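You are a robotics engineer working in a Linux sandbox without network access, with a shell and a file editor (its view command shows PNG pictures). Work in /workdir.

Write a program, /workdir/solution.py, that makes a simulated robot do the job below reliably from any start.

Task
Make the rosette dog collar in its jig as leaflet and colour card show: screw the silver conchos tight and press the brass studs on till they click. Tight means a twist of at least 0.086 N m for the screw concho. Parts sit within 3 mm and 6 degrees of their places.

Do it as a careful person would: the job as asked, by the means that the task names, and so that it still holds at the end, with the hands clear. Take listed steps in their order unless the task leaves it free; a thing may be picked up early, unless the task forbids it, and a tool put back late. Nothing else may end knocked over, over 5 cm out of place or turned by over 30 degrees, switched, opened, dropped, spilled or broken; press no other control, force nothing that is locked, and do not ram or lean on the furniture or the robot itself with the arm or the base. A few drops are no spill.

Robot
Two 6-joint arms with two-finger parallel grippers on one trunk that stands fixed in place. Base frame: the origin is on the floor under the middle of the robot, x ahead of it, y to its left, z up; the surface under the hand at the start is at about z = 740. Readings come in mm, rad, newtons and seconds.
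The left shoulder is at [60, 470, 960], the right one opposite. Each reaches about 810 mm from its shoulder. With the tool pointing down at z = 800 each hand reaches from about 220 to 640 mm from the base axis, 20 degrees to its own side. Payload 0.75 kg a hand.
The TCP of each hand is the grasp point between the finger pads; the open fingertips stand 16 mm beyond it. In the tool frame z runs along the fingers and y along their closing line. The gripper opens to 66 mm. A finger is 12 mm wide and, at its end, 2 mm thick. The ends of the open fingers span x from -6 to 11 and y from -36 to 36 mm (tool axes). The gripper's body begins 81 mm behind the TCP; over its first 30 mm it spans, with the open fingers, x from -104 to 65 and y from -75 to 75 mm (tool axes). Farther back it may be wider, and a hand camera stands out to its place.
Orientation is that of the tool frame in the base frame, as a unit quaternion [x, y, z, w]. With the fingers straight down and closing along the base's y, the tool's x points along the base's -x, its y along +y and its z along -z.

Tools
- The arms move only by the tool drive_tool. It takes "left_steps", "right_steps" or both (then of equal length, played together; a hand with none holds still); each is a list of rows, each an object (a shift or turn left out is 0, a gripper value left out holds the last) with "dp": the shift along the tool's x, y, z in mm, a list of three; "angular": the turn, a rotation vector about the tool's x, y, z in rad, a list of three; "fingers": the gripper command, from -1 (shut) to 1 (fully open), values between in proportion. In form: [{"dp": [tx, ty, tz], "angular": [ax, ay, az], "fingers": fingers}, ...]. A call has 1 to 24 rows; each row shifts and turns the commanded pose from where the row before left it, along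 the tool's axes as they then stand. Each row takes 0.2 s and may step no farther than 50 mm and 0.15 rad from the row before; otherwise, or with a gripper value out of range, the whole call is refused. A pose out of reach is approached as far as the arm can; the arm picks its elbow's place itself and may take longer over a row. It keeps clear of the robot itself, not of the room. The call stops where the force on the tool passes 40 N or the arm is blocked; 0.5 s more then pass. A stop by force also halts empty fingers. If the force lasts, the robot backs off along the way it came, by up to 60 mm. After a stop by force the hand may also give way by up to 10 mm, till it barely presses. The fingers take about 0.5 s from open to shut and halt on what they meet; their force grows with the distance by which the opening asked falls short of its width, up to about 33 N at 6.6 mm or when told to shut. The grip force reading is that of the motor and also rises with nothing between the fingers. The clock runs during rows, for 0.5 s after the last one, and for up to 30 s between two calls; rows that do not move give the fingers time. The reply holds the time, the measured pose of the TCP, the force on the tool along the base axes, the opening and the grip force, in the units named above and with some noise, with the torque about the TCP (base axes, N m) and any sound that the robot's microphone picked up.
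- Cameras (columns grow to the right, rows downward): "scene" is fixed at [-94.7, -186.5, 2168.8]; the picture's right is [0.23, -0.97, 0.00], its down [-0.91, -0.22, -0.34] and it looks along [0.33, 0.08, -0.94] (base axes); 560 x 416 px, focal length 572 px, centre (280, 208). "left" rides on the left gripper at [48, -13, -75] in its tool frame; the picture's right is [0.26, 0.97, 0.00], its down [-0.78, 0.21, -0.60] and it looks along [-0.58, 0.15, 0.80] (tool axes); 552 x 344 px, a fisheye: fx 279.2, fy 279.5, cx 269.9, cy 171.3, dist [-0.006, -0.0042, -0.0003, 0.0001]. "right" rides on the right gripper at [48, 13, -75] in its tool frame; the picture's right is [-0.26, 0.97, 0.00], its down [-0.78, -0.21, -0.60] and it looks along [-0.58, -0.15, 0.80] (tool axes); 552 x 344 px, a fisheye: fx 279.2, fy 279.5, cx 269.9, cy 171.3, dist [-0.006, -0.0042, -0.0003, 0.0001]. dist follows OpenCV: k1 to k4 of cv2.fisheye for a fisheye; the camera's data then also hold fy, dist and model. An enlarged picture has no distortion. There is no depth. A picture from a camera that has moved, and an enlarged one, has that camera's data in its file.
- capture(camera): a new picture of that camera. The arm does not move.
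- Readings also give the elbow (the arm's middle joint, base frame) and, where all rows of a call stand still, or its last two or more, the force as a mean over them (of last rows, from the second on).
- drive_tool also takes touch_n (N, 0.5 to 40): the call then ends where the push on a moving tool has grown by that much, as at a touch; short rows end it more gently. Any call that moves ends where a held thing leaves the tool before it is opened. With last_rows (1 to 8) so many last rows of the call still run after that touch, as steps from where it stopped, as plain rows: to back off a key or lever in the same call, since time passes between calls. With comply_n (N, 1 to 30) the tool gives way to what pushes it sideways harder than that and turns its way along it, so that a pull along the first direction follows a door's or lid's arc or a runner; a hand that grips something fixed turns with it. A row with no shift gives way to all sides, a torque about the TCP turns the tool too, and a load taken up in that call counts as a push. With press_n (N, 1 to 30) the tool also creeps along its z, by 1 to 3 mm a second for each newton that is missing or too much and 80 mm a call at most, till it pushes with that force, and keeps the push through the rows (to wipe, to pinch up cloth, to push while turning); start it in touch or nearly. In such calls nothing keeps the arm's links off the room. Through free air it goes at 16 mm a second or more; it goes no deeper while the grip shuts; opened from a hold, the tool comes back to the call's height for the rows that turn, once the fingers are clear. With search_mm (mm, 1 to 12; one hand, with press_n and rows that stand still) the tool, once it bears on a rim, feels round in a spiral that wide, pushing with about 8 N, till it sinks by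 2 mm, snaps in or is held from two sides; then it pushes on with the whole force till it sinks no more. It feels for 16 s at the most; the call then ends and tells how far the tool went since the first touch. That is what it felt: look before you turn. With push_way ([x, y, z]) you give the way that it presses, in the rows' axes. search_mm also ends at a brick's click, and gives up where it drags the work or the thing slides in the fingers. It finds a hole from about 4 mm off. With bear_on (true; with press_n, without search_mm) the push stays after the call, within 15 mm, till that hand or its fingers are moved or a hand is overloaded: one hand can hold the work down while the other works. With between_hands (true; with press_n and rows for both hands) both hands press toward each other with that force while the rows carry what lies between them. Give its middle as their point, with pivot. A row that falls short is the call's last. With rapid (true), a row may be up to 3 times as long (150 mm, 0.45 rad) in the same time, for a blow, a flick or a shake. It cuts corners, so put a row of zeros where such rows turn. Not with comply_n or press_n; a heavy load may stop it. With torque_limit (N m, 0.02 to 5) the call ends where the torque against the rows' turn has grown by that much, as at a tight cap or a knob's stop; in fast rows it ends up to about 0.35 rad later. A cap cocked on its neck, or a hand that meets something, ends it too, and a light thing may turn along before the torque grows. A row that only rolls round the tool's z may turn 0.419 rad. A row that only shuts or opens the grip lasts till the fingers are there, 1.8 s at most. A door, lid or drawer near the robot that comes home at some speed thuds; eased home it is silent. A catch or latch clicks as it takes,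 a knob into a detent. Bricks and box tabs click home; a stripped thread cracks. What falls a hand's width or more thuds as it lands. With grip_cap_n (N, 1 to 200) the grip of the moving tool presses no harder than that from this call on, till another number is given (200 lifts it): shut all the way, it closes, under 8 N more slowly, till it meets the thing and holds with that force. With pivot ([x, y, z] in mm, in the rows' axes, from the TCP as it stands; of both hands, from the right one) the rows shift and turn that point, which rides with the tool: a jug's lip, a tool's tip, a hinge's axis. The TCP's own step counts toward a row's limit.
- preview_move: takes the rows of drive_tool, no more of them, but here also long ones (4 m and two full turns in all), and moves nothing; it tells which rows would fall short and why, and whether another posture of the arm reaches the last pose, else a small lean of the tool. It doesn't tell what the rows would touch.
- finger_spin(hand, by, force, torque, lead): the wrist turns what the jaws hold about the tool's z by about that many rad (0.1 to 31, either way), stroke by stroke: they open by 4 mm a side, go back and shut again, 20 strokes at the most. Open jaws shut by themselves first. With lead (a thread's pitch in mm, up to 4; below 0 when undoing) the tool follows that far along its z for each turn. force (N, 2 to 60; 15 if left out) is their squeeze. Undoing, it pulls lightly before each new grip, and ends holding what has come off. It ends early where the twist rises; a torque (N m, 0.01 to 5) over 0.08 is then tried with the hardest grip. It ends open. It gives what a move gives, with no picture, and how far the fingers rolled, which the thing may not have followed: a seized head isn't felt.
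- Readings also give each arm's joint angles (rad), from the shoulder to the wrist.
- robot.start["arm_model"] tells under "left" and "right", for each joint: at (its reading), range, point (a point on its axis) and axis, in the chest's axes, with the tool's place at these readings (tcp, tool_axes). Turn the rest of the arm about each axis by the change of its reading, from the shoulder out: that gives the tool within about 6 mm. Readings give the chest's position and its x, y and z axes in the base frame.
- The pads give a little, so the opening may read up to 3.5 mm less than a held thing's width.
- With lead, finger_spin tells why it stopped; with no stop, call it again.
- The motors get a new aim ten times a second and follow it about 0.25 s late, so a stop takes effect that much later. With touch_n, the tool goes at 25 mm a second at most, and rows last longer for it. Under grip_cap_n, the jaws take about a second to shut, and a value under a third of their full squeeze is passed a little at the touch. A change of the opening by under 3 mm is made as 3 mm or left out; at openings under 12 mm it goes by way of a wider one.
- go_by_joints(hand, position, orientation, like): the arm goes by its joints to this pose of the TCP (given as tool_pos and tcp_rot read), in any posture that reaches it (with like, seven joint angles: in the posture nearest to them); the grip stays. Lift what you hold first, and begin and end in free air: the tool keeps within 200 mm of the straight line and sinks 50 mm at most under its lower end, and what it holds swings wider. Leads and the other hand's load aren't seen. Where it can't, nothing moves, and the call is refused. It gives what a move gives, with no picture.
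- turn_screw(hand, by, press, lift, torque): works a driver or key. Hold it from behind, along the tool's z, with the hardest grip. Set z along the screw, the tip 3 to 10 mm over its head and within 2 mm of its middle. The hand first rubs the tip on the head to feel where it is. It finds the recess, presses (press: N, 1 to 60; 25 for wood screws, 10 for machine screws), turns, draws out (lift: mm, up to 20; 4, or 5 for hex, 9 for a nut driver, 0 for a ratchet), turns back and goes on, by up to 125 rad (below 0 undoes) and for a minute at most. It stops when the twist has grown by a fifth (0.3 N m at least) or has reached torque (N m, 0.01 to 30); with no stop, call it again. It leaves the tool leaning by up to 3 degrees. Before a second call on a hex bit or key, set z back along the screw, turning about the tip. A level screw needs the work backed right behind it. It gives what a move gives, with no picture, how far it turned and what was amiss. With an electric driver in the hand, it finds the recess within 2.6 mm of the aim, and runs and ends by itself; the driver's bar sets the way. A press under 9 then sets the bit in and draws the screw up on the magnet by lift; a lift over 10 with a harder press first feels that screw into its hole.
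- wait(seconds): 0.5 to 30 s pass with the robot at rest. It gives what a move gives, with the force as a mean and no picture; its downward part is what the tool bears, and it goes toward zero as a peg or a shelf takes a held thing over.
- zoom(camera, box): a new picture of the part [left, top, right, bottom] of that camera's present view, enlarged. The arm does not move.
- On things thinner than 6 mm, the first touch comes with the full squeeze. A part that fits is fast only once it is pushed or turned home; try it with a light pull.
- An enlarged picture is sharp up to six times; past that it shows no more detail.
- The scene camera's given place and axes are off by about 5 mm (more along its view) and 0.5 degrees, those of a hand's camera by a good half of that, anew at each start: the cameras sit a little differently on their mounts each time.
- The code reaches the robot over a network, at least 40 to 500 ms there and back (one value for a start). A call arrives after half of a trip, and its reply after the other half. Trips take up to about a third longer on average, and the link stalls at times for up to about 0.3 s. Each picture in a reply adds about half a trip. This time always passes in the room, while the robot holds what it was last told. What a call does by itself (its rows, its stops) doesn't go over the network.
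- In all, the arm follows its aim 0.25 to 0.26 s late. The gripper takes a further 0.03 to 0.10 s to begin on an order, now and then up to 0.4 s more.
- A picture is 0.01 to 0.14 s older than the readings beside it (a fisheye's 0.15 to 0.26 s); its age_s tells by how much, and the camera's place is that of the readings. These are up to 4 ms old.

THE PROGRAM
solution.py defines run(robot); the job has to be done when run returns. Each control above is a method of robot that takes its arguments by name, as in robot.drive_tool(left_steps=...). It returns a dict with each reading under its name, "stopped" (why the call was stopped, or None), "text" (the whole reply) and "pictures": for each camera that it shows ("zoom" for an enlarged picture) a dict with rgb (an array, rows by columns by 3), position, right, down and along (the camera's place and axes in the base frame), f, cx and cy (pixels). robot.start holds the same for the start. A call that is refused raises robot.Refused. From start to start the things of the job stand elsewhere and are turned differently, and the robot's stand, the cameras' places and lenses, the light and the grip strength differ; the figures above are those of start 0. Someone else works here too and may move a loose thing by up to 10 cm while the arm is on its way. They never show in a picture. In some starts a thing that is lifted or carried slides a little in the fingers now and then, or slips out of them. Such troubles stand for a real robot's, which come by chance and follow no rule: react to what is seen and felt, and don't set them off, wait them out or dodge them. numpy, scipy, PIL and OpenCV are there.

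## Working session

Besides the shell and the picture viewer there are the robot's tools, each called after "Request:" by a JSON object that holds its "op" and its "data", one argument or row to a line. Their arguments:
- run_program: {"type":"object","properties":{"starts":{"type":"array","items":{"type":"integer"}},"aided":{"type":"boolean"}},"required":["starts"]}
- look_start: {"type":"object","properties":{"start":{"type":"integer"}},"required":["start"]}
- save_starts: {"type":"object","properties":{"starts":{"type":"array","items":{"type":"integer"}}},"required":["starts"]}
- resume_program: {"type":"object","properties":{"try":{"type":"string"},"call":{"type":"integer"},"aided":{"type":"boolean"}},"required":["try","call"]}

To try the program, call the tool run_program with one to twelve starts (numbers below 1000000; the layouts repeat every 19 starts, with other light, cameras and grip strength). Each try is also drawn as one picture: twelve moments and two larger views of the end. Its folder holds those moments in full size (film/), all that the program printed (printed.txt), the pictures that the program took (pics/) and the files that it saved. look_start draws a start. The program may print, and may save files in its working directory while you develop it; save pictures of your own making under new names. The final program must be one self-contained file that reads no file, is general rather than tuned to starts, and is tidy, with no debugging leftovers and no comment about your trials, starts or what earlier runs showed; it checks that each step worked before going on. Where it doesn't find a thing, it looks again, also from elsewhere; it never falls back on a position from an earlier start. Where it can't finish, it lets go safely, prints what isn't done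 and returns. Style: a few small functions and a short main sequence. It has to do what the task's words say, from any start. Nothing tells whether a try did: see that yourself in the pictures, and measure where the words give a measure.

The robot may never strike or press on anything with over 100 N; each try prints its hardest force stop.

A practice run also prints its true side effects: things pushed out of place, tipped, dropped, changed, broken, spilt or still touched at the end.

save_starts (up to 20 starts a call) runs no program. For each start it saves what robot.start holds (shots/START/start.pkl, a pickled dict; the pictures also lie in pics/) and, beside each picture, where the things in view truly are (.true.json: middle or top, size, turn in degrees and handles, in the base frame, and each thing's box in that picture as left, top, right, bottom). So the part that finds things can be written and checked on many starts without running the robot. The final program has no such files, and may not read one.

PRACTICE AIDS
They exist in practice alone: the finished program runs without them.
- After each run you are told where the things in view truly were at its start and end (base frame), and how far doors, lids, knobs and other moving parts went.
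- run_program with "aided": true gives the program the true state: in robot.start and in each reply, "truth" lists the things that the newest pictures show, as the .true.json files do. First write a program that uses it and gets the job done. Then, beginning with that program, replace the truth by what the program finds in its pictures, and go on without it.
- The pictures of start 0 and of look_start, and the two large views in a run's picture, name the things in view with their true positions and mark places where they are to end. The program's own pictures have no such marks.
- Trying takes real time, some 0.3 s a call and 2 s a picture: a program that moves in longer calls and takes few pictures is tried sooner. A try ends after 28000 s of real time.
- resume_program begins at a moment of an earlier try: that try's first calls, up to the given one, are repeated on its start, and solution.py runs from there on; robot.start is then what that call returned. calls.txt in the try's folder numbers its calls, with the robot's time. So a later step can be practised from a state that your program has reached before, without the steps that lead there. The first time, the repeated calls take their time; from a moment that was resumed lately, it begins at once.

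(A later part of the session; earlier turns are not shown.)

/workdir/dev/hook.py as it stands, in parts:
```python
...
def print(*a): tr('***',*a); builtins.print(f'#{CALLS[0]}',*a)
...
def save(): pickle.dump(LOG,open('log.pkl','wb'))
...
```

```bash
cd /workdir; cat src/h_carry.py
```

```text
# ---------------------------------------------------------------- carrying round parts
def grip_point(part):
    """Fingertips go a little under a rosette, and stay a little over the foot of the other parts."""
    return part.place + (-1.0 if part.flat else 2.5) * UP


def ways_at(bench, arm, part):
    """An arm's postures for holding a part where it is."""
    return postures(arm, grip_point(part), bench.heights(part.place), 2 * part.kind.radius + 11)


def pair_ways(part, takes, puts):
    """The best postures to take a part and put it down level, with a petal along the strap: (cost, take, put)."""
    def cost(take, put):
        skew = (part.yaw + put.heading - take.heading) / PETAL if part.flat and part.yaw is not None else 0
        return take.cost + put.cost + 0.12 * np.abs(take.q - put.q)[3:].sum() + 4 * abs(skew - round(skew))

    pairs = [(cost(take, put), take, put) for take in takes for put in puts if take.lean == put.lean]
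    return min(pairs, key=lambda pair: pair[0], default=None)


def choose_ways(bench, arm, part, puts):
    pair = pair_ways(part, ways_at(bench, arm, part), puts)
    require(pair, f'the {part.name} part is out of reach')
    return pair[1:]


def look_at(bench, arm, part, way):
    """See from above whether a part is still where it was, and what lies round it."""
    bench.use(arm)
    approach(arm, np.r_[part.place[:2], CLEAR + 8], way.axes, bench.heights(), 66)
    view = arm.look()
    bench.parts.remove(part)
    bench.recent = part.place
    bench.scan([view], part.place[:2], (130, 130))
    near = [other for other in bench.parts if other.name == part.name and norm((other.place - part.place)[:2]) < 25]
    require(near, f'the {part.name} part is not where it was')
    part = near[0]
    if part.flat:
        part.place += (view.eye - part.place) * ((TABLE + PINS) / 2 - part.place[2]) / (view.eye[2] - part.place[2])
    if part.sight(view, 4, 13 if part.flat else 0.1) < 0.25:
        bench.parts.remove(part)
        bench.duds.append(part.place)
        raise Trouble(f'what lies there is no {part.name} part')
    return part


class Hold:
    """A part in a hand. As a context, it lays the part on the table when something goes wrong."""

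    def __init__(self, bench, arm, part, way):
        """Lower the open fingers round the part and grip it."""
        self.bench, self.arm, self.part, self.way = bench, arm, part, way
        arm.settle(grip_point(part) + 3 * UP, way.axes, 1.0)
        arm.lower(grip_point(part), way.axes)
        require(-4 < arm.grip(0) - 2 * part.kind.radius < 2, f'the {part.name} part is not in the fingers')
        self.note()
        self.offset[1] = 0

    def __enter__(self):
        return self

    def __exit__(self, failure, *_):
        if failure and self.arm.width < 2 * self.part.kind.radius + 4 and self.arm.grip(0) > 3:
            rise(self.arm)
            self.lay_down(*free_spot(self.bench, self.arm, self.part, [self.way]))

    def note(self):
        tip, axes = self.arm.true_pose()
        self.offset, self.skew = axes.T @ (self.part.place - tip), self.part.yaw - heading_of(axes)

    def reckon(self):
        """Bring the part's place and yaw up to date with the hand's."""
        tip, axes = self.arm.true_pose()
        self.part.place, self.part.yaw = tip + axes @ self.offset, self.skew + heading_of(axes)
        return self.part

    def sight(self):
        """Measure anew how the part sits in the fingers."""
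        part = self.reckon()
        clarity = part.sight(self.arm.zoom(part.place + 4 * UP, part.kind.radius + 7), 3.5, 3)
        gripped = abs(self.arm.width + 1 - 2 * part.kind.radius) < 3
        require(clarity > 0.3 and gripped, f'the {part.name} part has slipped')
        self.note()

    def pose(self, foot, way):
        return foot - way.axes @ self.offset, way.axes

    def hover(self, foot, way, gap=2.5):
        """Carry the part to above a place, see how it sits and come to rest just over the place."""
        approach(self.arm, *self.pose(np.r_[foot[:2], HOVER], way), self.bench.heights())
        self.arm.glide(*self.pose(foot + (gap + 4.5) * UP, way))
        self.sight()
        self.arm.settle(*self.pose(foot + gap * UP, way))

    def let_go(self):
        self.arm.relieve()
        self.arm.grip(2 * self.part.kind.radius + 9)
        return self.reckon()

    def lay_down(self, spot, way):
        approach(self.arm, *self.pose(spot + 6 * UP, way), self.bench.heights())
        self.arm.lower(*self.pose(spot - 3 * UP, way))
        self.let_go().place[2] = TABLE
        self.bench.parts.append(self.part)


def pick_up(bench, arm, part, way):
    """Come down on a loose part, measuring it on the way, and grip it."""
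    approach(arm, part.place + (part.kind.height + 6) * UP, way.axes, bench.heights(), 2 * part.kind.radius + 11)
    view = arm.zoom(part.place + 4 * UP, part.kind.radius + 7)
    if part.sight(view, 4.5, 7 if part.flat else 5) < 0.6:
        bench.duds.append(part.place)
        raise Trouble(f'the {part.name} part does not show between the fingers')
    hold = Hold(bench, arm, part, way)
    bench.parts.remove(part)
    return hold


def free_spot(bench, arm, part, takes, serves=lambda laid: True):
    """A clear place between the arms where a part may be laid, and the posture for that."""
    room = 2 * ndimage.distance_transform_edt(bench.bare & (bench.heights(part.place) <= TABLE))
    spots = grid((bench.jig[0] - 130, 0), (80, 260), 10, TABLE).reshape(-1, 3)
    reach = np.max([norm((spots - other.chain.shoulder)[:, :2]) for other in bench.arms], 0)
    costs = np.maximum(reach, 580) + 10 * np.maximum(0, part.kind.radius + 28 - cell_values(room, spots))
    for spot in spots[np.argsort(costs)[:150:3]]:
        laid = Part(part.name, spot)
        pair = pair_ways(laid, takes, ways_at(bench, arm, laid))
        if pair and serves(laid):
            return spot, pair[2]
    raise Trouble('there is no room to lay a part down')


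def bring_near(bench, name, puts):
    """A part and an arm that can both take it and put it; if need be, it is first laid where that can be done."""
    def plan(arm, part):
        takes = ways_at(bench, arm, part) if puts[arm] else []
        return pair_ways(part, [way for way in takes if joint_room(way.q) > 0.04], puts[arm])

    for _ in range(3):
        parts = bench.find(name)
        choices = list(itertools.product(bench.arms, parts))
        plans = [(pair, arm, part) for arm, part in choices if (pair := plan(arm, part))]
        if plans:
            pair, arm, part = min(plans, key=lambda choice: choice[0][0] - choice[2].score)
            return look_at(bench, arm, part, pair[1]), arm
        plans = [(ways[0], arm, part) for arm, part in choices if (ways := ways_at(bench, arm, part))]
        if not plans:
            bench.parts = [part for part in bench.parts if part not in parts]
            raise Trouble(f'no hand reaches a {name} part')
        way, arm, part = min(plans, key=lambda choice: choice[0].cost - choice[2].score)
        part = look_at(bench, arm, part, way)
        spot, put = free_spot(bench, arm, part, ways_at(bench, arm, part),
                              lambda laid: any(plan(other, laid) for other in bench.arms))
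        with pick_up(bench, arm, part, choose_ways(bench, arm, part, [put])[0]) as hold:
            hold.lay_down(spot, put)
    raise Trouble(f'no hand can bring a {name} part to its post')


def look_down(bench, arm, index, way):
    """An enlarged picture from straight above a post."""
    top = bench.post(index)
    aside = way.axes @ (arm.lens.mount + arm.camera_shift - TIP) * [1, 1, 0]
    tips = [np.r_[(top - share * aside)[:2], HOVER + 6] for share in (1, 0.6, 0.2)]
    best = max(tips, key=lambda tip: min(joint_room(arm.solve(tip, way.axes)), 0))
    bench.use(arm)
    approach(arm, best, way.axes, bench.heights(), 52)
    return arm.zoom(top, 26)


def require_seen(arm, condition, complaint):
    """Where a thing does not show, the next look is taken from another posture."""
    arm.barred += [arm.q] * (not condition)
    require(condition, complaint)


def view_post(bench, arm, index, way):
    """A picture from above a post, and the post's top as far as the leather round it tells it."""
    view, top = look_down(bench, arm, index, way), bench.post(index)
    foot = np.r_[top[:2], COLLAR + 4]
    if any((name, index) in bench.mounted for name in LARGE_COLOURS):
        rosette = Part(LARGE_COLOURS[LONG.index(index)], foot)
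        clarity = rosette.sight(view, 11, 5)
        if clarity < 0.33:      # the collar may have jumped out of its groove
            for _, place in find_parts([arm.look()], rosette.name, foot[2], foot[:2], (70, 70))[:1]:
                view, rosette = arm.zoom(place + 13 * UP, 26), Part(rosette.name, place)
                clarity = rosette.sight(view, 4, 7)
        shows, place = clarity > 0.25, rosette.place
    else:
        clarity, place = find_band(view, foot)
        shows = clarity > 0.7
    require_seen(arm, shows, f'the leather does not show at post {index + 1}')
    return view, top + place - foot


def fetch(bench, name, index, puts):
    """Measure a post with the empty hand and take a part for it; puts lists each arm's postures there.

    Gives the hold, the post's top and the posture."""
    part, arm = bring_near(bench, name, puts)
    take, put = choose_ways(bench, arm, part, puts[arm])
    clarity, top = find_post(*view_post(bench, arm, index, put), (6, 11))
    require_seen(arm, clarity > 0.5, f'post {index + 1} does not show')
    part = look_at(bench, arm, part, take)
    alike = [way for way in puts[arm] if way.lean == put.lean and abs(way.heading - put.heading) < 0.11]
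    take, put = choose_ways(bench, arm, part, alike)
    return pick_up(bench, arm, part, take), top, put


def post_ways(bench, name, index):
    """Each arm's postures for putting a part on a post; for pressing on a stud, the elbow should be well bent."""
    part = Part(name, bench.post(index) - 4 * UP)
    puts = {arm: ways_at(bench, arm, part) for arm in bench.arms}
    require(any(puts.values()), f'no hand reaches post {index + 1}')
    bend = min(1.0, max(way.q[2] for ways in puts.values() for way in ways) - 0.08) if name == 'stud' else 0
    return {arm: [way for way in ways if way.q[2] > bend] for arm, ways in puts.items()}


def check_mounted(bench, view, name, index, foot, reach, depth):
    """Find a part on its post, near where its foot should be; on a bare post it no longer counts as mounted."""
    part = bench.mounted[name, index]
    seen = Part(name, foot)
    seen.sight(view, reach, depth)
    clarity = seen.sight(view, 1, 1.5)
    if clarity > 0.45 and norm((seen.place - foot)[:2]) < reach:
        part.place, part.yaw, part.score = seen.place, seen.yaw, clarity
        return part
    if find_post(view, np.r_[foot[:2], POST_TOPS[index]], (reach + 2, reach + 2))[0] > 0.5:
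        del bench.mounted[name, index]
    raise Trouble(f'the {name} part does not show on post {index + 1}')


def view_mounted(bench, arm, name, index, way):
    """A part on its post as seen from straight above, and the post's top."""
    view, top = view_post(bench, arm, index, way)
    return check_mounted(bench, view, name, index, top - 2.5 * UP, 10 if name == 'stud' else 7, 4), top
```

```bash
cd /workdir; sed -n 225,300p runs/067_start156/calls.txt | cut -c1-60 | tr '\n' ';'; python3 - <<'E'
from PIL import Image, ImageDraw
import glob
names='253_left 256_zoom 264_left 266_left 270_zoom 272_left 275_zoom 279_left 282_zoom 285_left 288_zoom 292_left'.split()
W=Image.new('RGB',(1680,1400))
for i,n in enumerate(names):
    im=Image.open(f'runs/067_start156/pics/{n}.png').convert('RGB'); im.thumbnail((556,346))
    ImageDraw.Draw(im).text((4,4),n,fill=(255,255,0))
    W.paste(im,((i%3)*560,(i//3)*350))
W.save('/tmp/m.png')
E
```

```text
225 542.8 s drive_tool;226 543.0 s capture;227 549.3 s drive_tool;228 550.7 s drive_tool;229 550.9 s zoom;230 558.1 s drive_tool;231 558.3 s capture;232 561.4 s drive_tool;233 562.9 s drive_tool;234 563.1 s zoom;235 565.1 s drive_tool;236 566.6 s drive_tool;237 570.0 s drive_tool;238 570.2 s capture;239 576.9 s drive_tool;240 578.2 s drive_tool;241 578.4 s zoom;242 585.6 s drive_tool;243 585.8 s capture;244 588.9 s drive_tool;245 590.4 s drive_tool;246 590.7 s zoom;247 592.6 s drive_tool;248 594.1 s drive_tool;249 597.2 s drive_tool;250 597.4 s capture;251 602.2 s drive_tool;252 602.4 s capture;253 607.5 s drive_tool;254 607.8 s capture;255 613.2 s drive_tool;256 613.5 s capture;257 618.6 s drive_tool;258 618.8 s capture;259 625.2 s drive_tool;260 628.5 s drive_tool;261 628.6 s capture;262 633.1 s drive_tool;263 633.4 s capture;264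 638.3 s drive_tool;265 638.5 s capture;266 642.6 s drive_tool;267 642.8 s capture;268 649.5 s drive_tool;269 654.5 s drive_tool;270 660.2 s drive_tool;271 665.8 s drive_tool;272 667.3 s drive_tool;273 667.5 s capture;274 672.0 s drive_tool;275 672.2 s capture;276 678.1 s drive_tool;277 678.3 s capture;278 683.5 s drive_tool;279 683.7 s capture;280 689.8 s drive_tool;281 690.1 s capture;282 695.6 s drive_tool;283 695.8 s capture;284 701.5 s drive_tool;285 701.7 s capture;286 706.9 s drive_tool;287 707.3 s capture;288 714.4 s drive_tool;289 719.9 s drive_tool;290 723.2 s drive_tool;291 724.6 s drive_tool;292 724.8 s zoom;293 727.3 s drive_tool;294 733.4 s drive_tool;295 738.9 s drive_tool;296 742.8 s drive_tool;297 743.0 s capture;298 749.9 s drive_tool;299 754.4 s drive_tool;300 756.1 s drive_tool;
```

View /tmp/m.png

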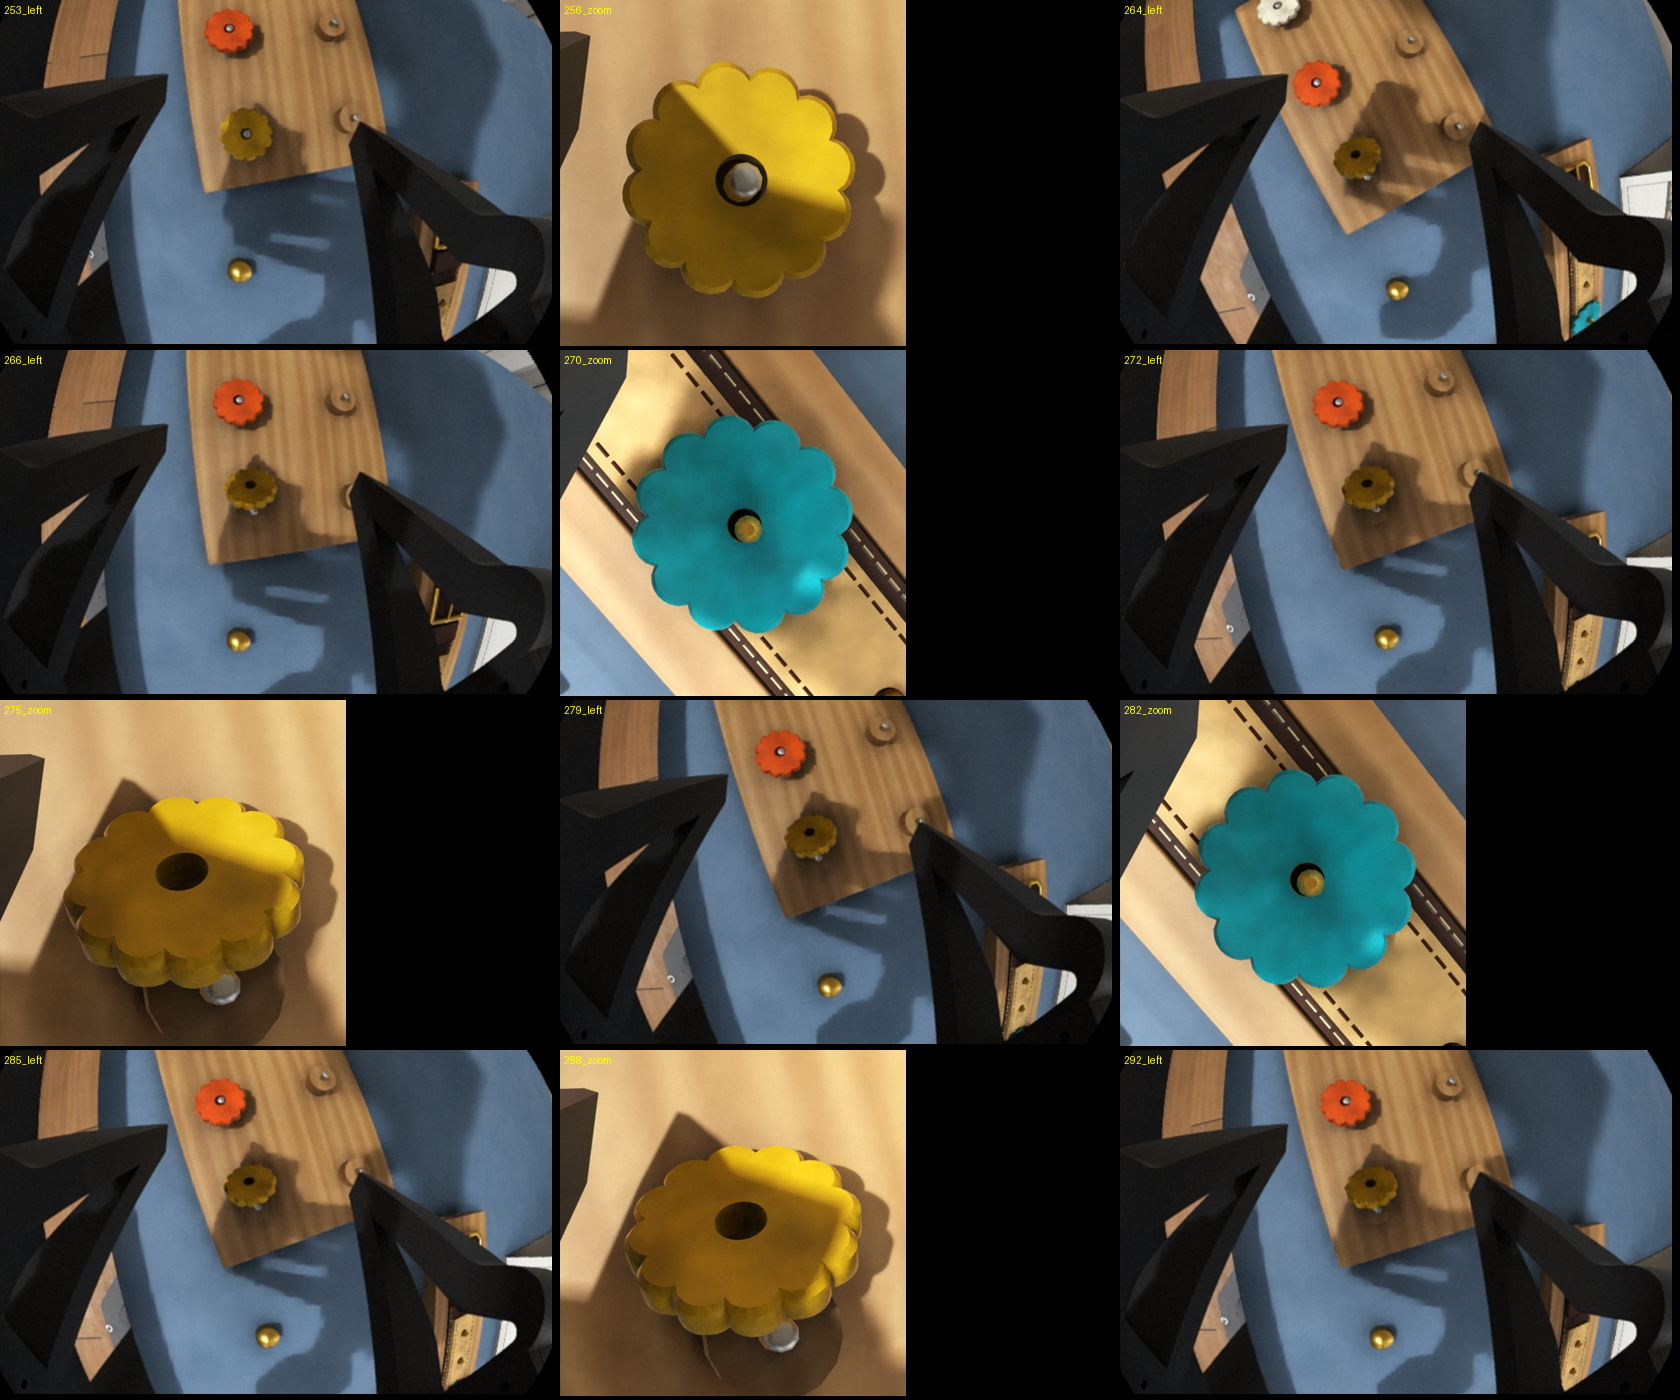

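```bash
cd /workdir; python3 - <<'E'
from PIL import Image, ImageDraw
import glob
starts=[152,153,158,159,163,165,166,167,168,169,170]
W=Image.new('RGB',(1680,1280))
for i,s in enumerate(starts):
    f=sorted(glob.glob(f'runs/067_start{s}/film/*.png'))[-1]
    im=Image.open(f).convert('RGB')
    if i==0: print(im.size)
    w,h=im.size
    im=im.crop((int(w*.2),int(h*.1),int(w*.85),int(h*.6))).resize((556,316),Image.LANCZOS)
    ImageDraw.Draw(im).text((4,4),str(s),fill=(255,255,0))
    W.paste(im,((i%3)*560,(i//3)*320))
W.save('/tmp/m.png')
E
grep -n -i "stop\|force" runs/067_start158/calls.txt | head; cat runs/067_start158/printed.txt
```

```text
(640, 400)
large purple rosette: stopped in row 1 (right hand): the force on the tool passed its limit at 40 N (the readings are from after the stop); the commanded pose is now the measured one
large purple rosette: stopped in row 1 (right hand): the force on the tool passed its limit at 40 N (the readings are from after the stop); the commanded pose is now the measured one
large purple rosette: the purple part is not where it was
large purple rosette: stopped in row 1 (right hand): the force on the tool passed its limit at 40 N (the readings are from after the stop); the commanded pose is now the measured one
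small orange rosette: stopped in row 1 (right hand): the force on the tool passed its limit at 40 N (the readings are from after the stop); the commanded pose is now the measured one
The collar is done.
```

View /tmp/m.png

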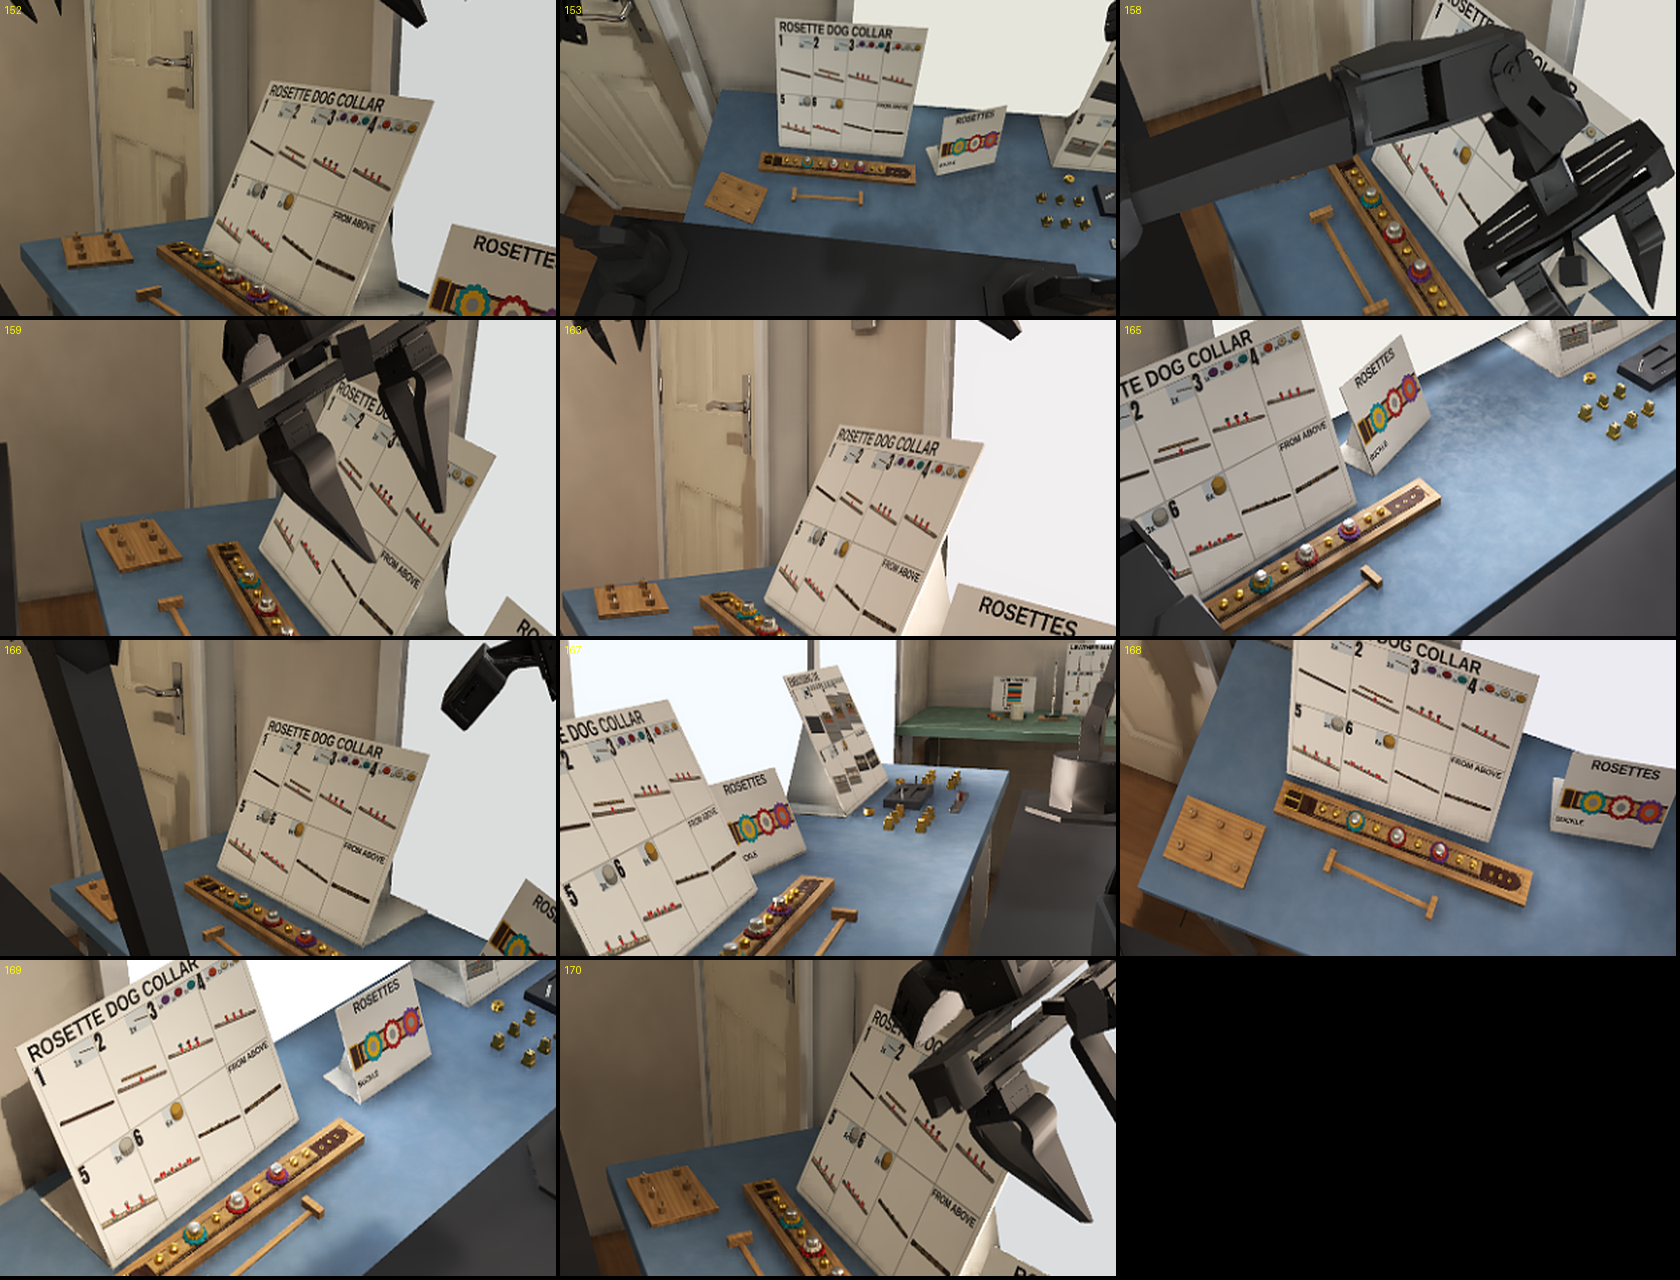

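View /workdir/runs/067_start158/film.png

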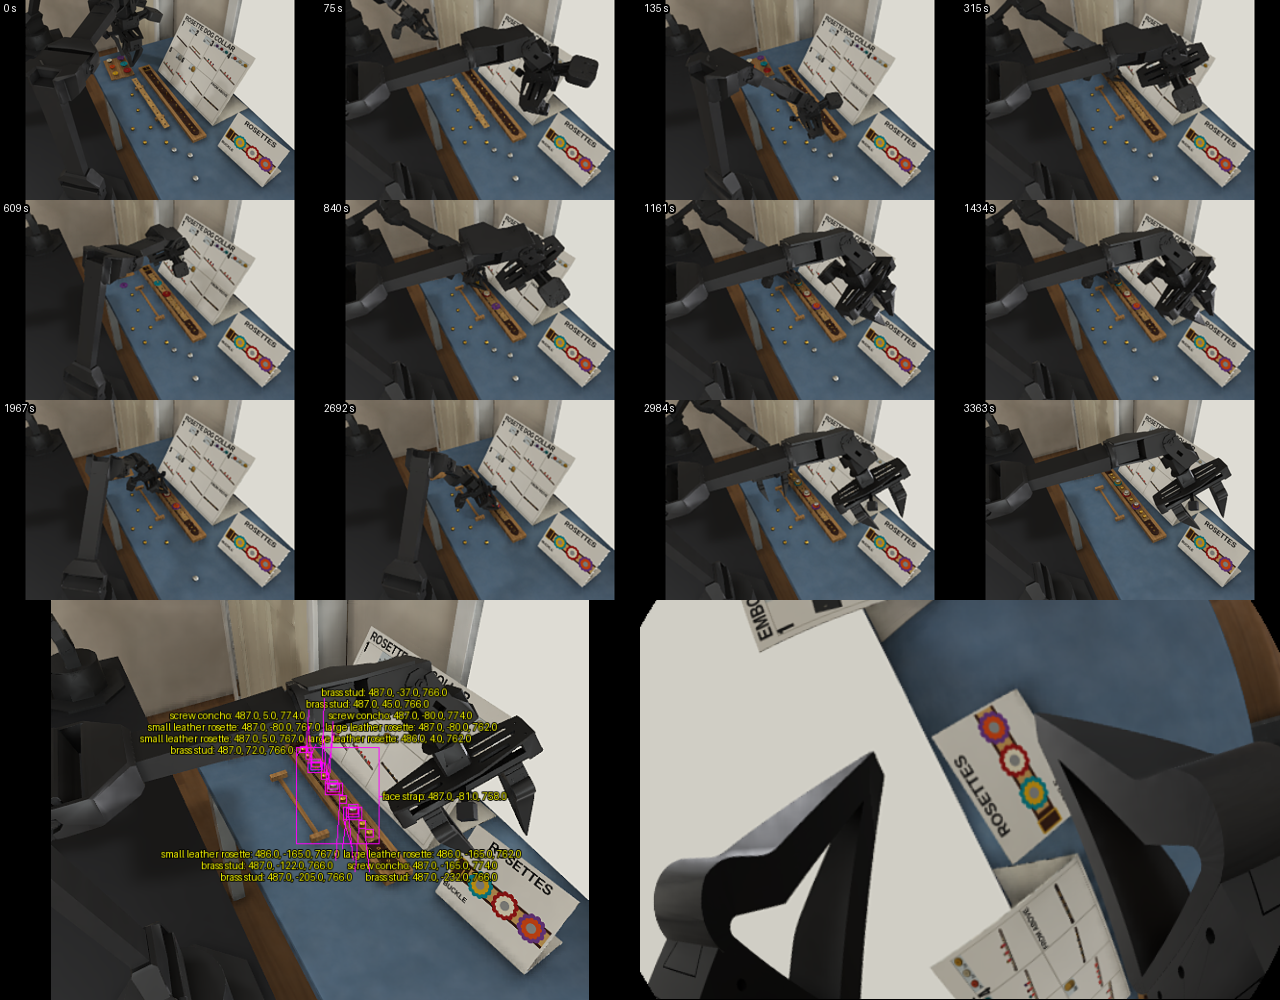

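```bash
cd /workdir; awk '$2>440 && $2<900' runs/067_start158/calls.txt | awk '{printf "%s:%s:%s ", $1,$2,substr($4,1,2)}'; echo; ls runs/067_start158/pics | grep png | sort -n | awk -F_ '$1>190 && $1<420' | tr '\n' ' '; for s in 153 166; do echo; ls runs/067_start$s/pics | grep png | sort -n | tail -14 | tr '\n' ' '; done; cat src/c_arm.py
```

```text
177:440.2:dr 178:441.9:dr 179:443.0:dr 180:444.3:dr 181:445.9:dr 182:451.4:dr 183:452.3:dr 184:454.0:dr 185:455.1:dr 186:456.2:dr 187:457.2:dr 188:458.3:dr 189:459.4:dr 190:460.5:dr 191:461.8:dr 192:463.1:dr 193:465.2:dr 194:470.7:dr 195:473.4:dr 196:479.3:dr 197:483.0:dr 198:483.2:ca 199:489.2:dr 200:490.5:dr 201:490.6:zo 202:496.7:dr 203:496.9:ca 204:499.8:dr 205:501.5:dr 206:501.7:zo 207:503.7:dr 208:504.8:dr 209:506.0:dr 210:507.1:dr 211:508.1:dr 212:509.1:dr 213:510.4:dr 214:512.5:dr 215:514.2:dr 216:518.0:dr 217:518.2:ca 218:523.7:dr 219:525.0:dr 220:525.2:zo 221:531.1:dr 222:531.3:ca 223:534.2:dr 224:535.9:dr 225:536.1:zo 226:538.1:dr 227:539.8:dr 228:541.5:dr 229:542.6:dr 230:543.7:dr 231:544.8:dr 232:545.9:dr 233:546.8:dr 234:548.6:dr 235:549.9:dr 236:551.6:dr 237:554.8:dr 238:555.0:ca 239:560.9:dr 240:562.2:dr 241:562.4:zo 242:568.4:dr 243:568.6:ca 244:575.3:dr 245:578.8:dr 246:584.5:dr 247:590.0:dr 248:591.4:dr 249:591.6:ca 250:598.1:dr 251:603.1:dr 252:608.9:dr 253:612.7:dr 254:612.9:ca 255:619.3:dr 256:620.6:dr 257:620.7:zo 258:628.1:dr 259:628.2:ca 260:631.2:dr 261:632.9:dr 262:633.1:zo 263:635.1:dr 264:636.3:dr 265:637.4:dr 266:638.5:dr 267:639.6:dr 268:640.5:dr 269:641.8:dr 270:642.9:dr 271:644.6:dr 272:647.8:dr 273:648.0:ca 274:654.4:dr 275:655.7:dr 276:655.8:zo 277:662.4:dr 278:662.5:ca 279:665.5:dr 280:667.2:dr 281:667.4:zo 282:669.4:dr 283:670.5:dr 284:671.6:dr 285:672.7:dr 286:673.8:dr 287:675.1:dr 288:677.0:dr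 289:682.0:dr 290:683.3:dr 291:684.6:dr 292:684.8:zo 293:686.9:dr 294:688.0:dr 295:689.0:dr 296:690.1:dr 297:691.2:dr 298:692.3:dr 299:693.4:dr 300:694.4:dr 301:695.5:dr 302:697.7:dr 303:699.1:dr 304:699.3:zo 305:702.7:dr 306:708.4:dr 307:711.1:dr 308:716.8:dr 309:718.7:dr 310:718.9:ca 311:724.4:dr 312:725.7:dr 313:725.9:zo 314:728.3:dr 315:732.8:dr 316:733.0:ca 317:736.0:dr 318:737.5:dr 319:737.7:zo 320:739.8:dr 321:741.5:dr 322:743.2:dr 323:744.9:dr 324:745.9:dr 325:747.2:dr 326:748.9:dr 327:753.0:dr 328:754.3:dr 329:755.6:dr 330:755.8:zo 331:757.8:dr 332:759.5:dr 333:761.2:dr 334:762.9:dr 335:764.0:dr 336:765.1:dr 337:766.1:dr 338:767.2:dr 339:768.5:dr 340:769.8:dr 341:770.0:zo 342:773.4:dr 343:779.1:dr 344:784.6:dr 345:785.5:dr 346:785.7:ca 347:792.6:dr 348:794.9:dr 349:796.1:dr 350:796.3:zo 351:798.7:dr 352:804.4:dr 353:806.9:dr 354:807.0:ca 355:810.0:dr 356:811.5:dr 357:811.7:zo 358:813.8:dr 359:814.9:dr 360:815.9:dr 361:817.2:dr 362:818.9:dr 363:824.4:dr 364:825.7:dr 365:827.0:dr 366:828.2:dr 367:828.4:zo 368:830.5:dr 369:831.6:dr 370:832.7:dr 371:833.8:dr 372:835.0:dr 373:836.3:dr 374:836.5:zo 375:840.0:dr 376:845.7:dr 377:847.0:dr 378:847.2:ca 379:855.1:dr 380:858.0:dr 381:859.5:dr 382:859.7:zo 383:861.7:dr 384:862.8:dr 385:864.1:dr 386:865.8:dr 387:870.8:dr 388:872.5:dr 389:873.6:dr 390:874.7:dr 391:875.8:dr 392:876.9:dr 393:877.9:dr 394:879.2:dr 395:880.5:dr 396:882.6:dr 397:888.1:dr 398:891.8:dr 399:897.7:dr 
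192_zoom.png 205_zoom.png 209_left.png 214_zoom.png 237_right.png 241_zoom.png 243_right.png 246_zoom.png 258_right.png 261_zoom.png 263_right.png 266_zoom.png 280_right.png 283_zoom.png 285_right.png 292_left.png 298_right.png 301_zoom.png 303_right.png 306_zoom.png 318_right.png 321_zoom.png 323_right.png 326_zoom.png 338_zoom.png 350_zoom.png 357_left.png 360_zoom.png 363_left.png 366_zoom.png 378_zoom.png 389_zoom.png 394_left.png 399_zoom.png 403_left.png 406_zoom.png 416_zoom.png 
1319_zoom.png 1321_right.png 1324_zoom.png 1332_zoom.png 1359_left.png 1363_zoom.png 1383_right.png 1386_right.png 1389_zoom.png 1392_right.png 1395_zoom.png 1403_zoom.png 1421_zoom.png 1428_zoom.png 
1439_right.png 1442_zoom.png 1444_right.png 1447_zoom.png 1457_zoom.png 1477_left.png 1480_zoom.png 1499_right.png 1503_zoom.png 1506_right.png 1509_zoom.png 1518_zoom.png 1538_zoom.png 1545_zoom.png 
# ---------------------------------------------------------------- arms
class Arm:
    """One arm, steered in joint space so that sag and friction can be allowed for."""
    STIFFNESS = np.array([240, 240, 240, 65, 65, 65])       # N m for each rad that a motor's aim leads
    SAG = np.array([0, -60, -22, -140, -68, 0]) / 1000      # rad of lead for each metre of the weight's lever
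    FRICTION = np.array([[2.7, 7, 4.5, 2, 3, 2.6], [0, 32, 10, 0, 0, 0]]) / 1000      # rad, and rad for each metre

    def __init__(self, robot, side):
        self.robot, self.side = robot, side
        self.chain = Chain(robot.start, side)
        self.errors, self.camera_shift = np.zeros(13), np.zeros(3)
        self.table_tint, self.clicked, self.barred, self.load = np.zeros(2), False, [], 0
        self.note(robot.start)
        self.aim, self.owed = self.q.copy(), np.zeros(6)        # the joint angles that the motors are told
        self.drift = np.linalg.solve(self.response(self.q), -self.SAG * self.chain.loads(self.q))
        self.doubt = pose_variance(10, 0.02)
        self.lens = View(robot.start['pictures'][side], self)

    def note(self, reply):
        """Take over the readings of a reply; the tool's pose refines the coarse joint angles."""
        self.reply = reply
        read = lambda name: np.array(reply[f'{self.side}_{name}'])
        q = np.delete(read('joint angles'), 2) * self.chain.signs
        place, axes = self.chain.forward(q)
        gap = np.r_[read('tool_pos') - place, rotvec(Rotation.from_quat(read('tcp_rot')).as_matrix() @ axes.T)]
        weights = np.repeat([10, 1400], 3)
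        self.q = q + np.linalg.lstsq(np.vstack([self.chain.jacobian(q) * weights[:, None], np.eye(6) * 1800]),
                                     np.r_[gap * weights, np.zeros(6)], rcond=None)[0]
        self.width, self.squeeze = float(read('grip_width')), float(read('gripper_force'))
        self.clicked |= any(line.startswith('heard') and ('snap' in line or 'click' in line)
                            for line in reply['text'].splitlines())

    def offsets(self, q, errors):
        return errors[:6] + np.r_[0, errors[9:], 0] * self.chain.loads(q)

    def true_pose(self, q=None, errors=None):
        """Where the fingertips truly are, and the tool's axes."""
        q = self.q if q is None else q
        place, axes = self.chain.forward(q + self.offsets(q, self.errors if errors is None else errors))
        return place + axes @ TIP, axes

    def solve(self, tip, axes):
        q = self.chain.inverse(tip - axes @ TIP, axes)
        return q - self.offsets(q, self.errors)

    def response(self, q):
        """How the joints answer a drift of the commanded pose: a shift, and a turn about the middle of the bench."""
        lever = np.eye(6)
        lever[:3, 3:] = np.cross(np.eye(3), self.chain.forward(q)[0] - [450, 0, 800]).T
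        return np.linalg.solve(self.chain.jacobian(q), lever)

    def band(self, q):
        """Middle and half width of the range in which a motor's aim may lead without moving it."""
        loads = self.chain.loads(q)
        return self.SAG * loads + self.response(q) @ self.drift, self.FRICTION[0] + self.FRICTION[1] * abs(loads)

    def learn(self, goal, ran):
        """Correct the drift, as a Kalman filter does, by how far the joints that ran have missed a goal."""
        surprise = max(1, norm(self.true_pose(goal)[0] - self.true_pose()[0]) / 2.5) ** 4
        self.doubt = self.doubt + pose_variance(0.12, 0.0003) * min(surprise, 2000)
        slope, jitter = self.response(self.q)[ran], np.linalg.inv(self.chain.jacobian(self.q))[ran]
        noise = jitter @ pose_variance(0.56, 0.0019) @ jitter.T + np.eye(len(slope)) * 0.001 ** 2
        gain = np.linalg.solve(slope @ self.doubt @ slope.T + noise, slope @ self.doubt).T
        self.drift = self.drift + gain @ (goal - self.q)[ran]
        self.doubt = self.doubt - gain @ slope @ self.doubt

    def play(self, aims, opening=None):
        """Send joint aims as rows, split where a row would be too long; what is rounded off is carried on."""
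        rows, ends, aims = [], [self.aim], list(aims)
        while aims:
            (p0, r0), (p1, r1) = self.chain.forward(ends[-1]), self.chain.forward(aims[0])
            step = np.r_[r0.T @ (p1 - p0), rotvec(r0.T @ r1)] + self.owed
            shift, twist = step[:3].round(1), step[3:].round(4)
            if norm(shift) > 45 or norm(twist) > 0.14 or np.abs(aims[0] - ends[-1]).max() > 0.2:
                aims.insert(0, (ends[-1] + aims[0]) / 2)
            else:
                rows.append({'dp': shift.tolist(), 'angular': twist.tolist()})
                ends.append(aims.pop(0))
                self.owed = step - np.r_[shift, twist]
        if opening is not None:
            rows[0]['fingers'] = float(np.clip(opening / 33 - 1, -1, 1))
        for i in range(0, len(rows), 24):
            self.note(self.robot.drive_tool(**{self.side + '_steps': rows[i:i + 24]}))
            self.aim = ends[i + 1:i + 25][-1]
            barred = 'out of reach' in self.reply['text']
            if barred or self.reply['stopped']:
                self.aim, self.doubt = self.q.copy(), self.doubt + pose_variance(4, 0.012)
                self.barred += [self.q] * barred
                raise Trouble(self.reply['stopped'] or 'a pose was out of reach')

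    def follow(self, path, opening=None, forces=None):
        """Work the fingers, then move along joint angles, each motor leading by the edge of its friction band.

        In touch with something, forces tells how hard to bear down at each step. In free air the drift is learnt."""
        aims, last, runs = [] if opening is None else [self.aim], self.q, np.zeros(6)
        for q, force in zip(path, np.zeros(len(path)) if forces is None else forces):
            middle, half = self.band(q)
            step = (q - last) * (np.abs(q - last) > 0.001)
            runs, last = runs * (runs * step >= 0) + step, last + step
            push = -force * self.chain.jacobian(q, TIP)[2] / 1000 / self.STIFFNESS
            aims.append(q + middle + push + half * np.where(runs, np.sign(runs), np.tanh(push / 0.001)))
        self.load = force
        self.play(aims + aims[-1:], opening)
        if forces is None and np.abs(runs[1:3]).min() > 0.007:
            self.learn(path[-1], runs != 0)

    def glide(self, place, axes=None, speed=30, opening=None):
        """Move the tool in a straight line, easing in and out."""
        p0, r0 = self.true_pose()
        twist = np.zeros(3) if axes is None else rotvec(r0.T @ axes)
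        count = int(1.4 * max(norm(place - p0) / speed, norm(twist) / 0.12)) + 2
        self.follow([self.solve(p0 + s * (place - p0), r0 @ turn(s * twist)) for s in eased(count)], opening)

    def settle(self, place, axes, within=0.7):
        """Run up to a pose from above and inside until it is met.

        Coming always the same way, every joint stops at the same edge of its friction band."""
        q = self.solve(place, axes)
        inward = unit((self.chain.shoulder - place) * [1, 1, 0])
        run = q - self.solve(place + 5 * UP + 2.5 * inward, axes)
        run = np.copysign(np.maximum(abs(run), [0.0025, 0.009, 0.012, 0.005, 0.005, 0.005]), run)
        for tries in range(8):
            self.follow([q - run, q - run, q - run / 2, q])
            if norm((self.true_pose()[0] - place) * [1, 1, 0.5]) < within + 0.25 * tries:
                return
        raise Trouble('the hand does not come to rest in its place')

    def lower(self, place, axes):
        """Go down to a pose in short steps, a little harder where the hand stalls; gives how far it fell short."""
        stalls, gap = 0, self.true_pose()[0][2] - place[2]
        while stalls < 3 and gap > 0.8:
            self.follow([self.solve(place + max(gap - 3, 0) * UP, axes)], None, [1.2 * stalls])
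            before, gap = gap, self.true_pose()[0][2] - place[2]
            stalls += before - gap < 0.6
        return gap

    def rub(self, middle, radius, force):
        """Bear down and lead the fingertips round a small circle, with the joints that stick least."""
        angles = np.arange(14) * np.pi / 6
        rim = np.r_[np.c_[np.cos(angles), np.sin(angles)] * radius, [[0, 0]]] + (middle - self.true_pose()[0])[:2]
        slope = self.chain.jacobian(self.q, TIP)[:2] * [0.2, 0, 0, 1, 1, 0]
        steps = rim @ np.linalg.pinv(slope).T * [0.2, 0, 0, 1, 1, 0]
        self.follow(self.q + steps, None, [force] * len(steps))

    def bear(self, force):
        """Bear down with a force where the hand stands."""
        self.follow([self.q] * 2, None, [force] * 2)

    def relieve(self):
        """Take the load off, but for a trace that keeps the hand from rising."""
        if self.load > 0.3:
            self.bear(0.3)

    def grip(self, opening):
        self.play([self.aim] * 2, opening)
        return self.width

    def look(self):
        return View(self.robot.capture(camera=self.side)['pictures'][self.side], self)

    def zoom(self, point, radius):
        """An enlarged picture of the surroundings of a point."""
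        lens = self.lens
        lens.q = self.q
        lens.locate()
        height, width = lens.rgb.shape[:2]
        half = np.clip(lens.picture['f'] * radius / norm(point - lens.eye), 46, height / 2)
        u, v = np.clip(lens.project(point), half, [width - half, height - half])
        box = [int(round(b)) for b in (u - half, v - half, u + half, v + half)]
        return View(self.robot.zoom(camera=self.side, box=box)['pictures']['zoom'], self)
```

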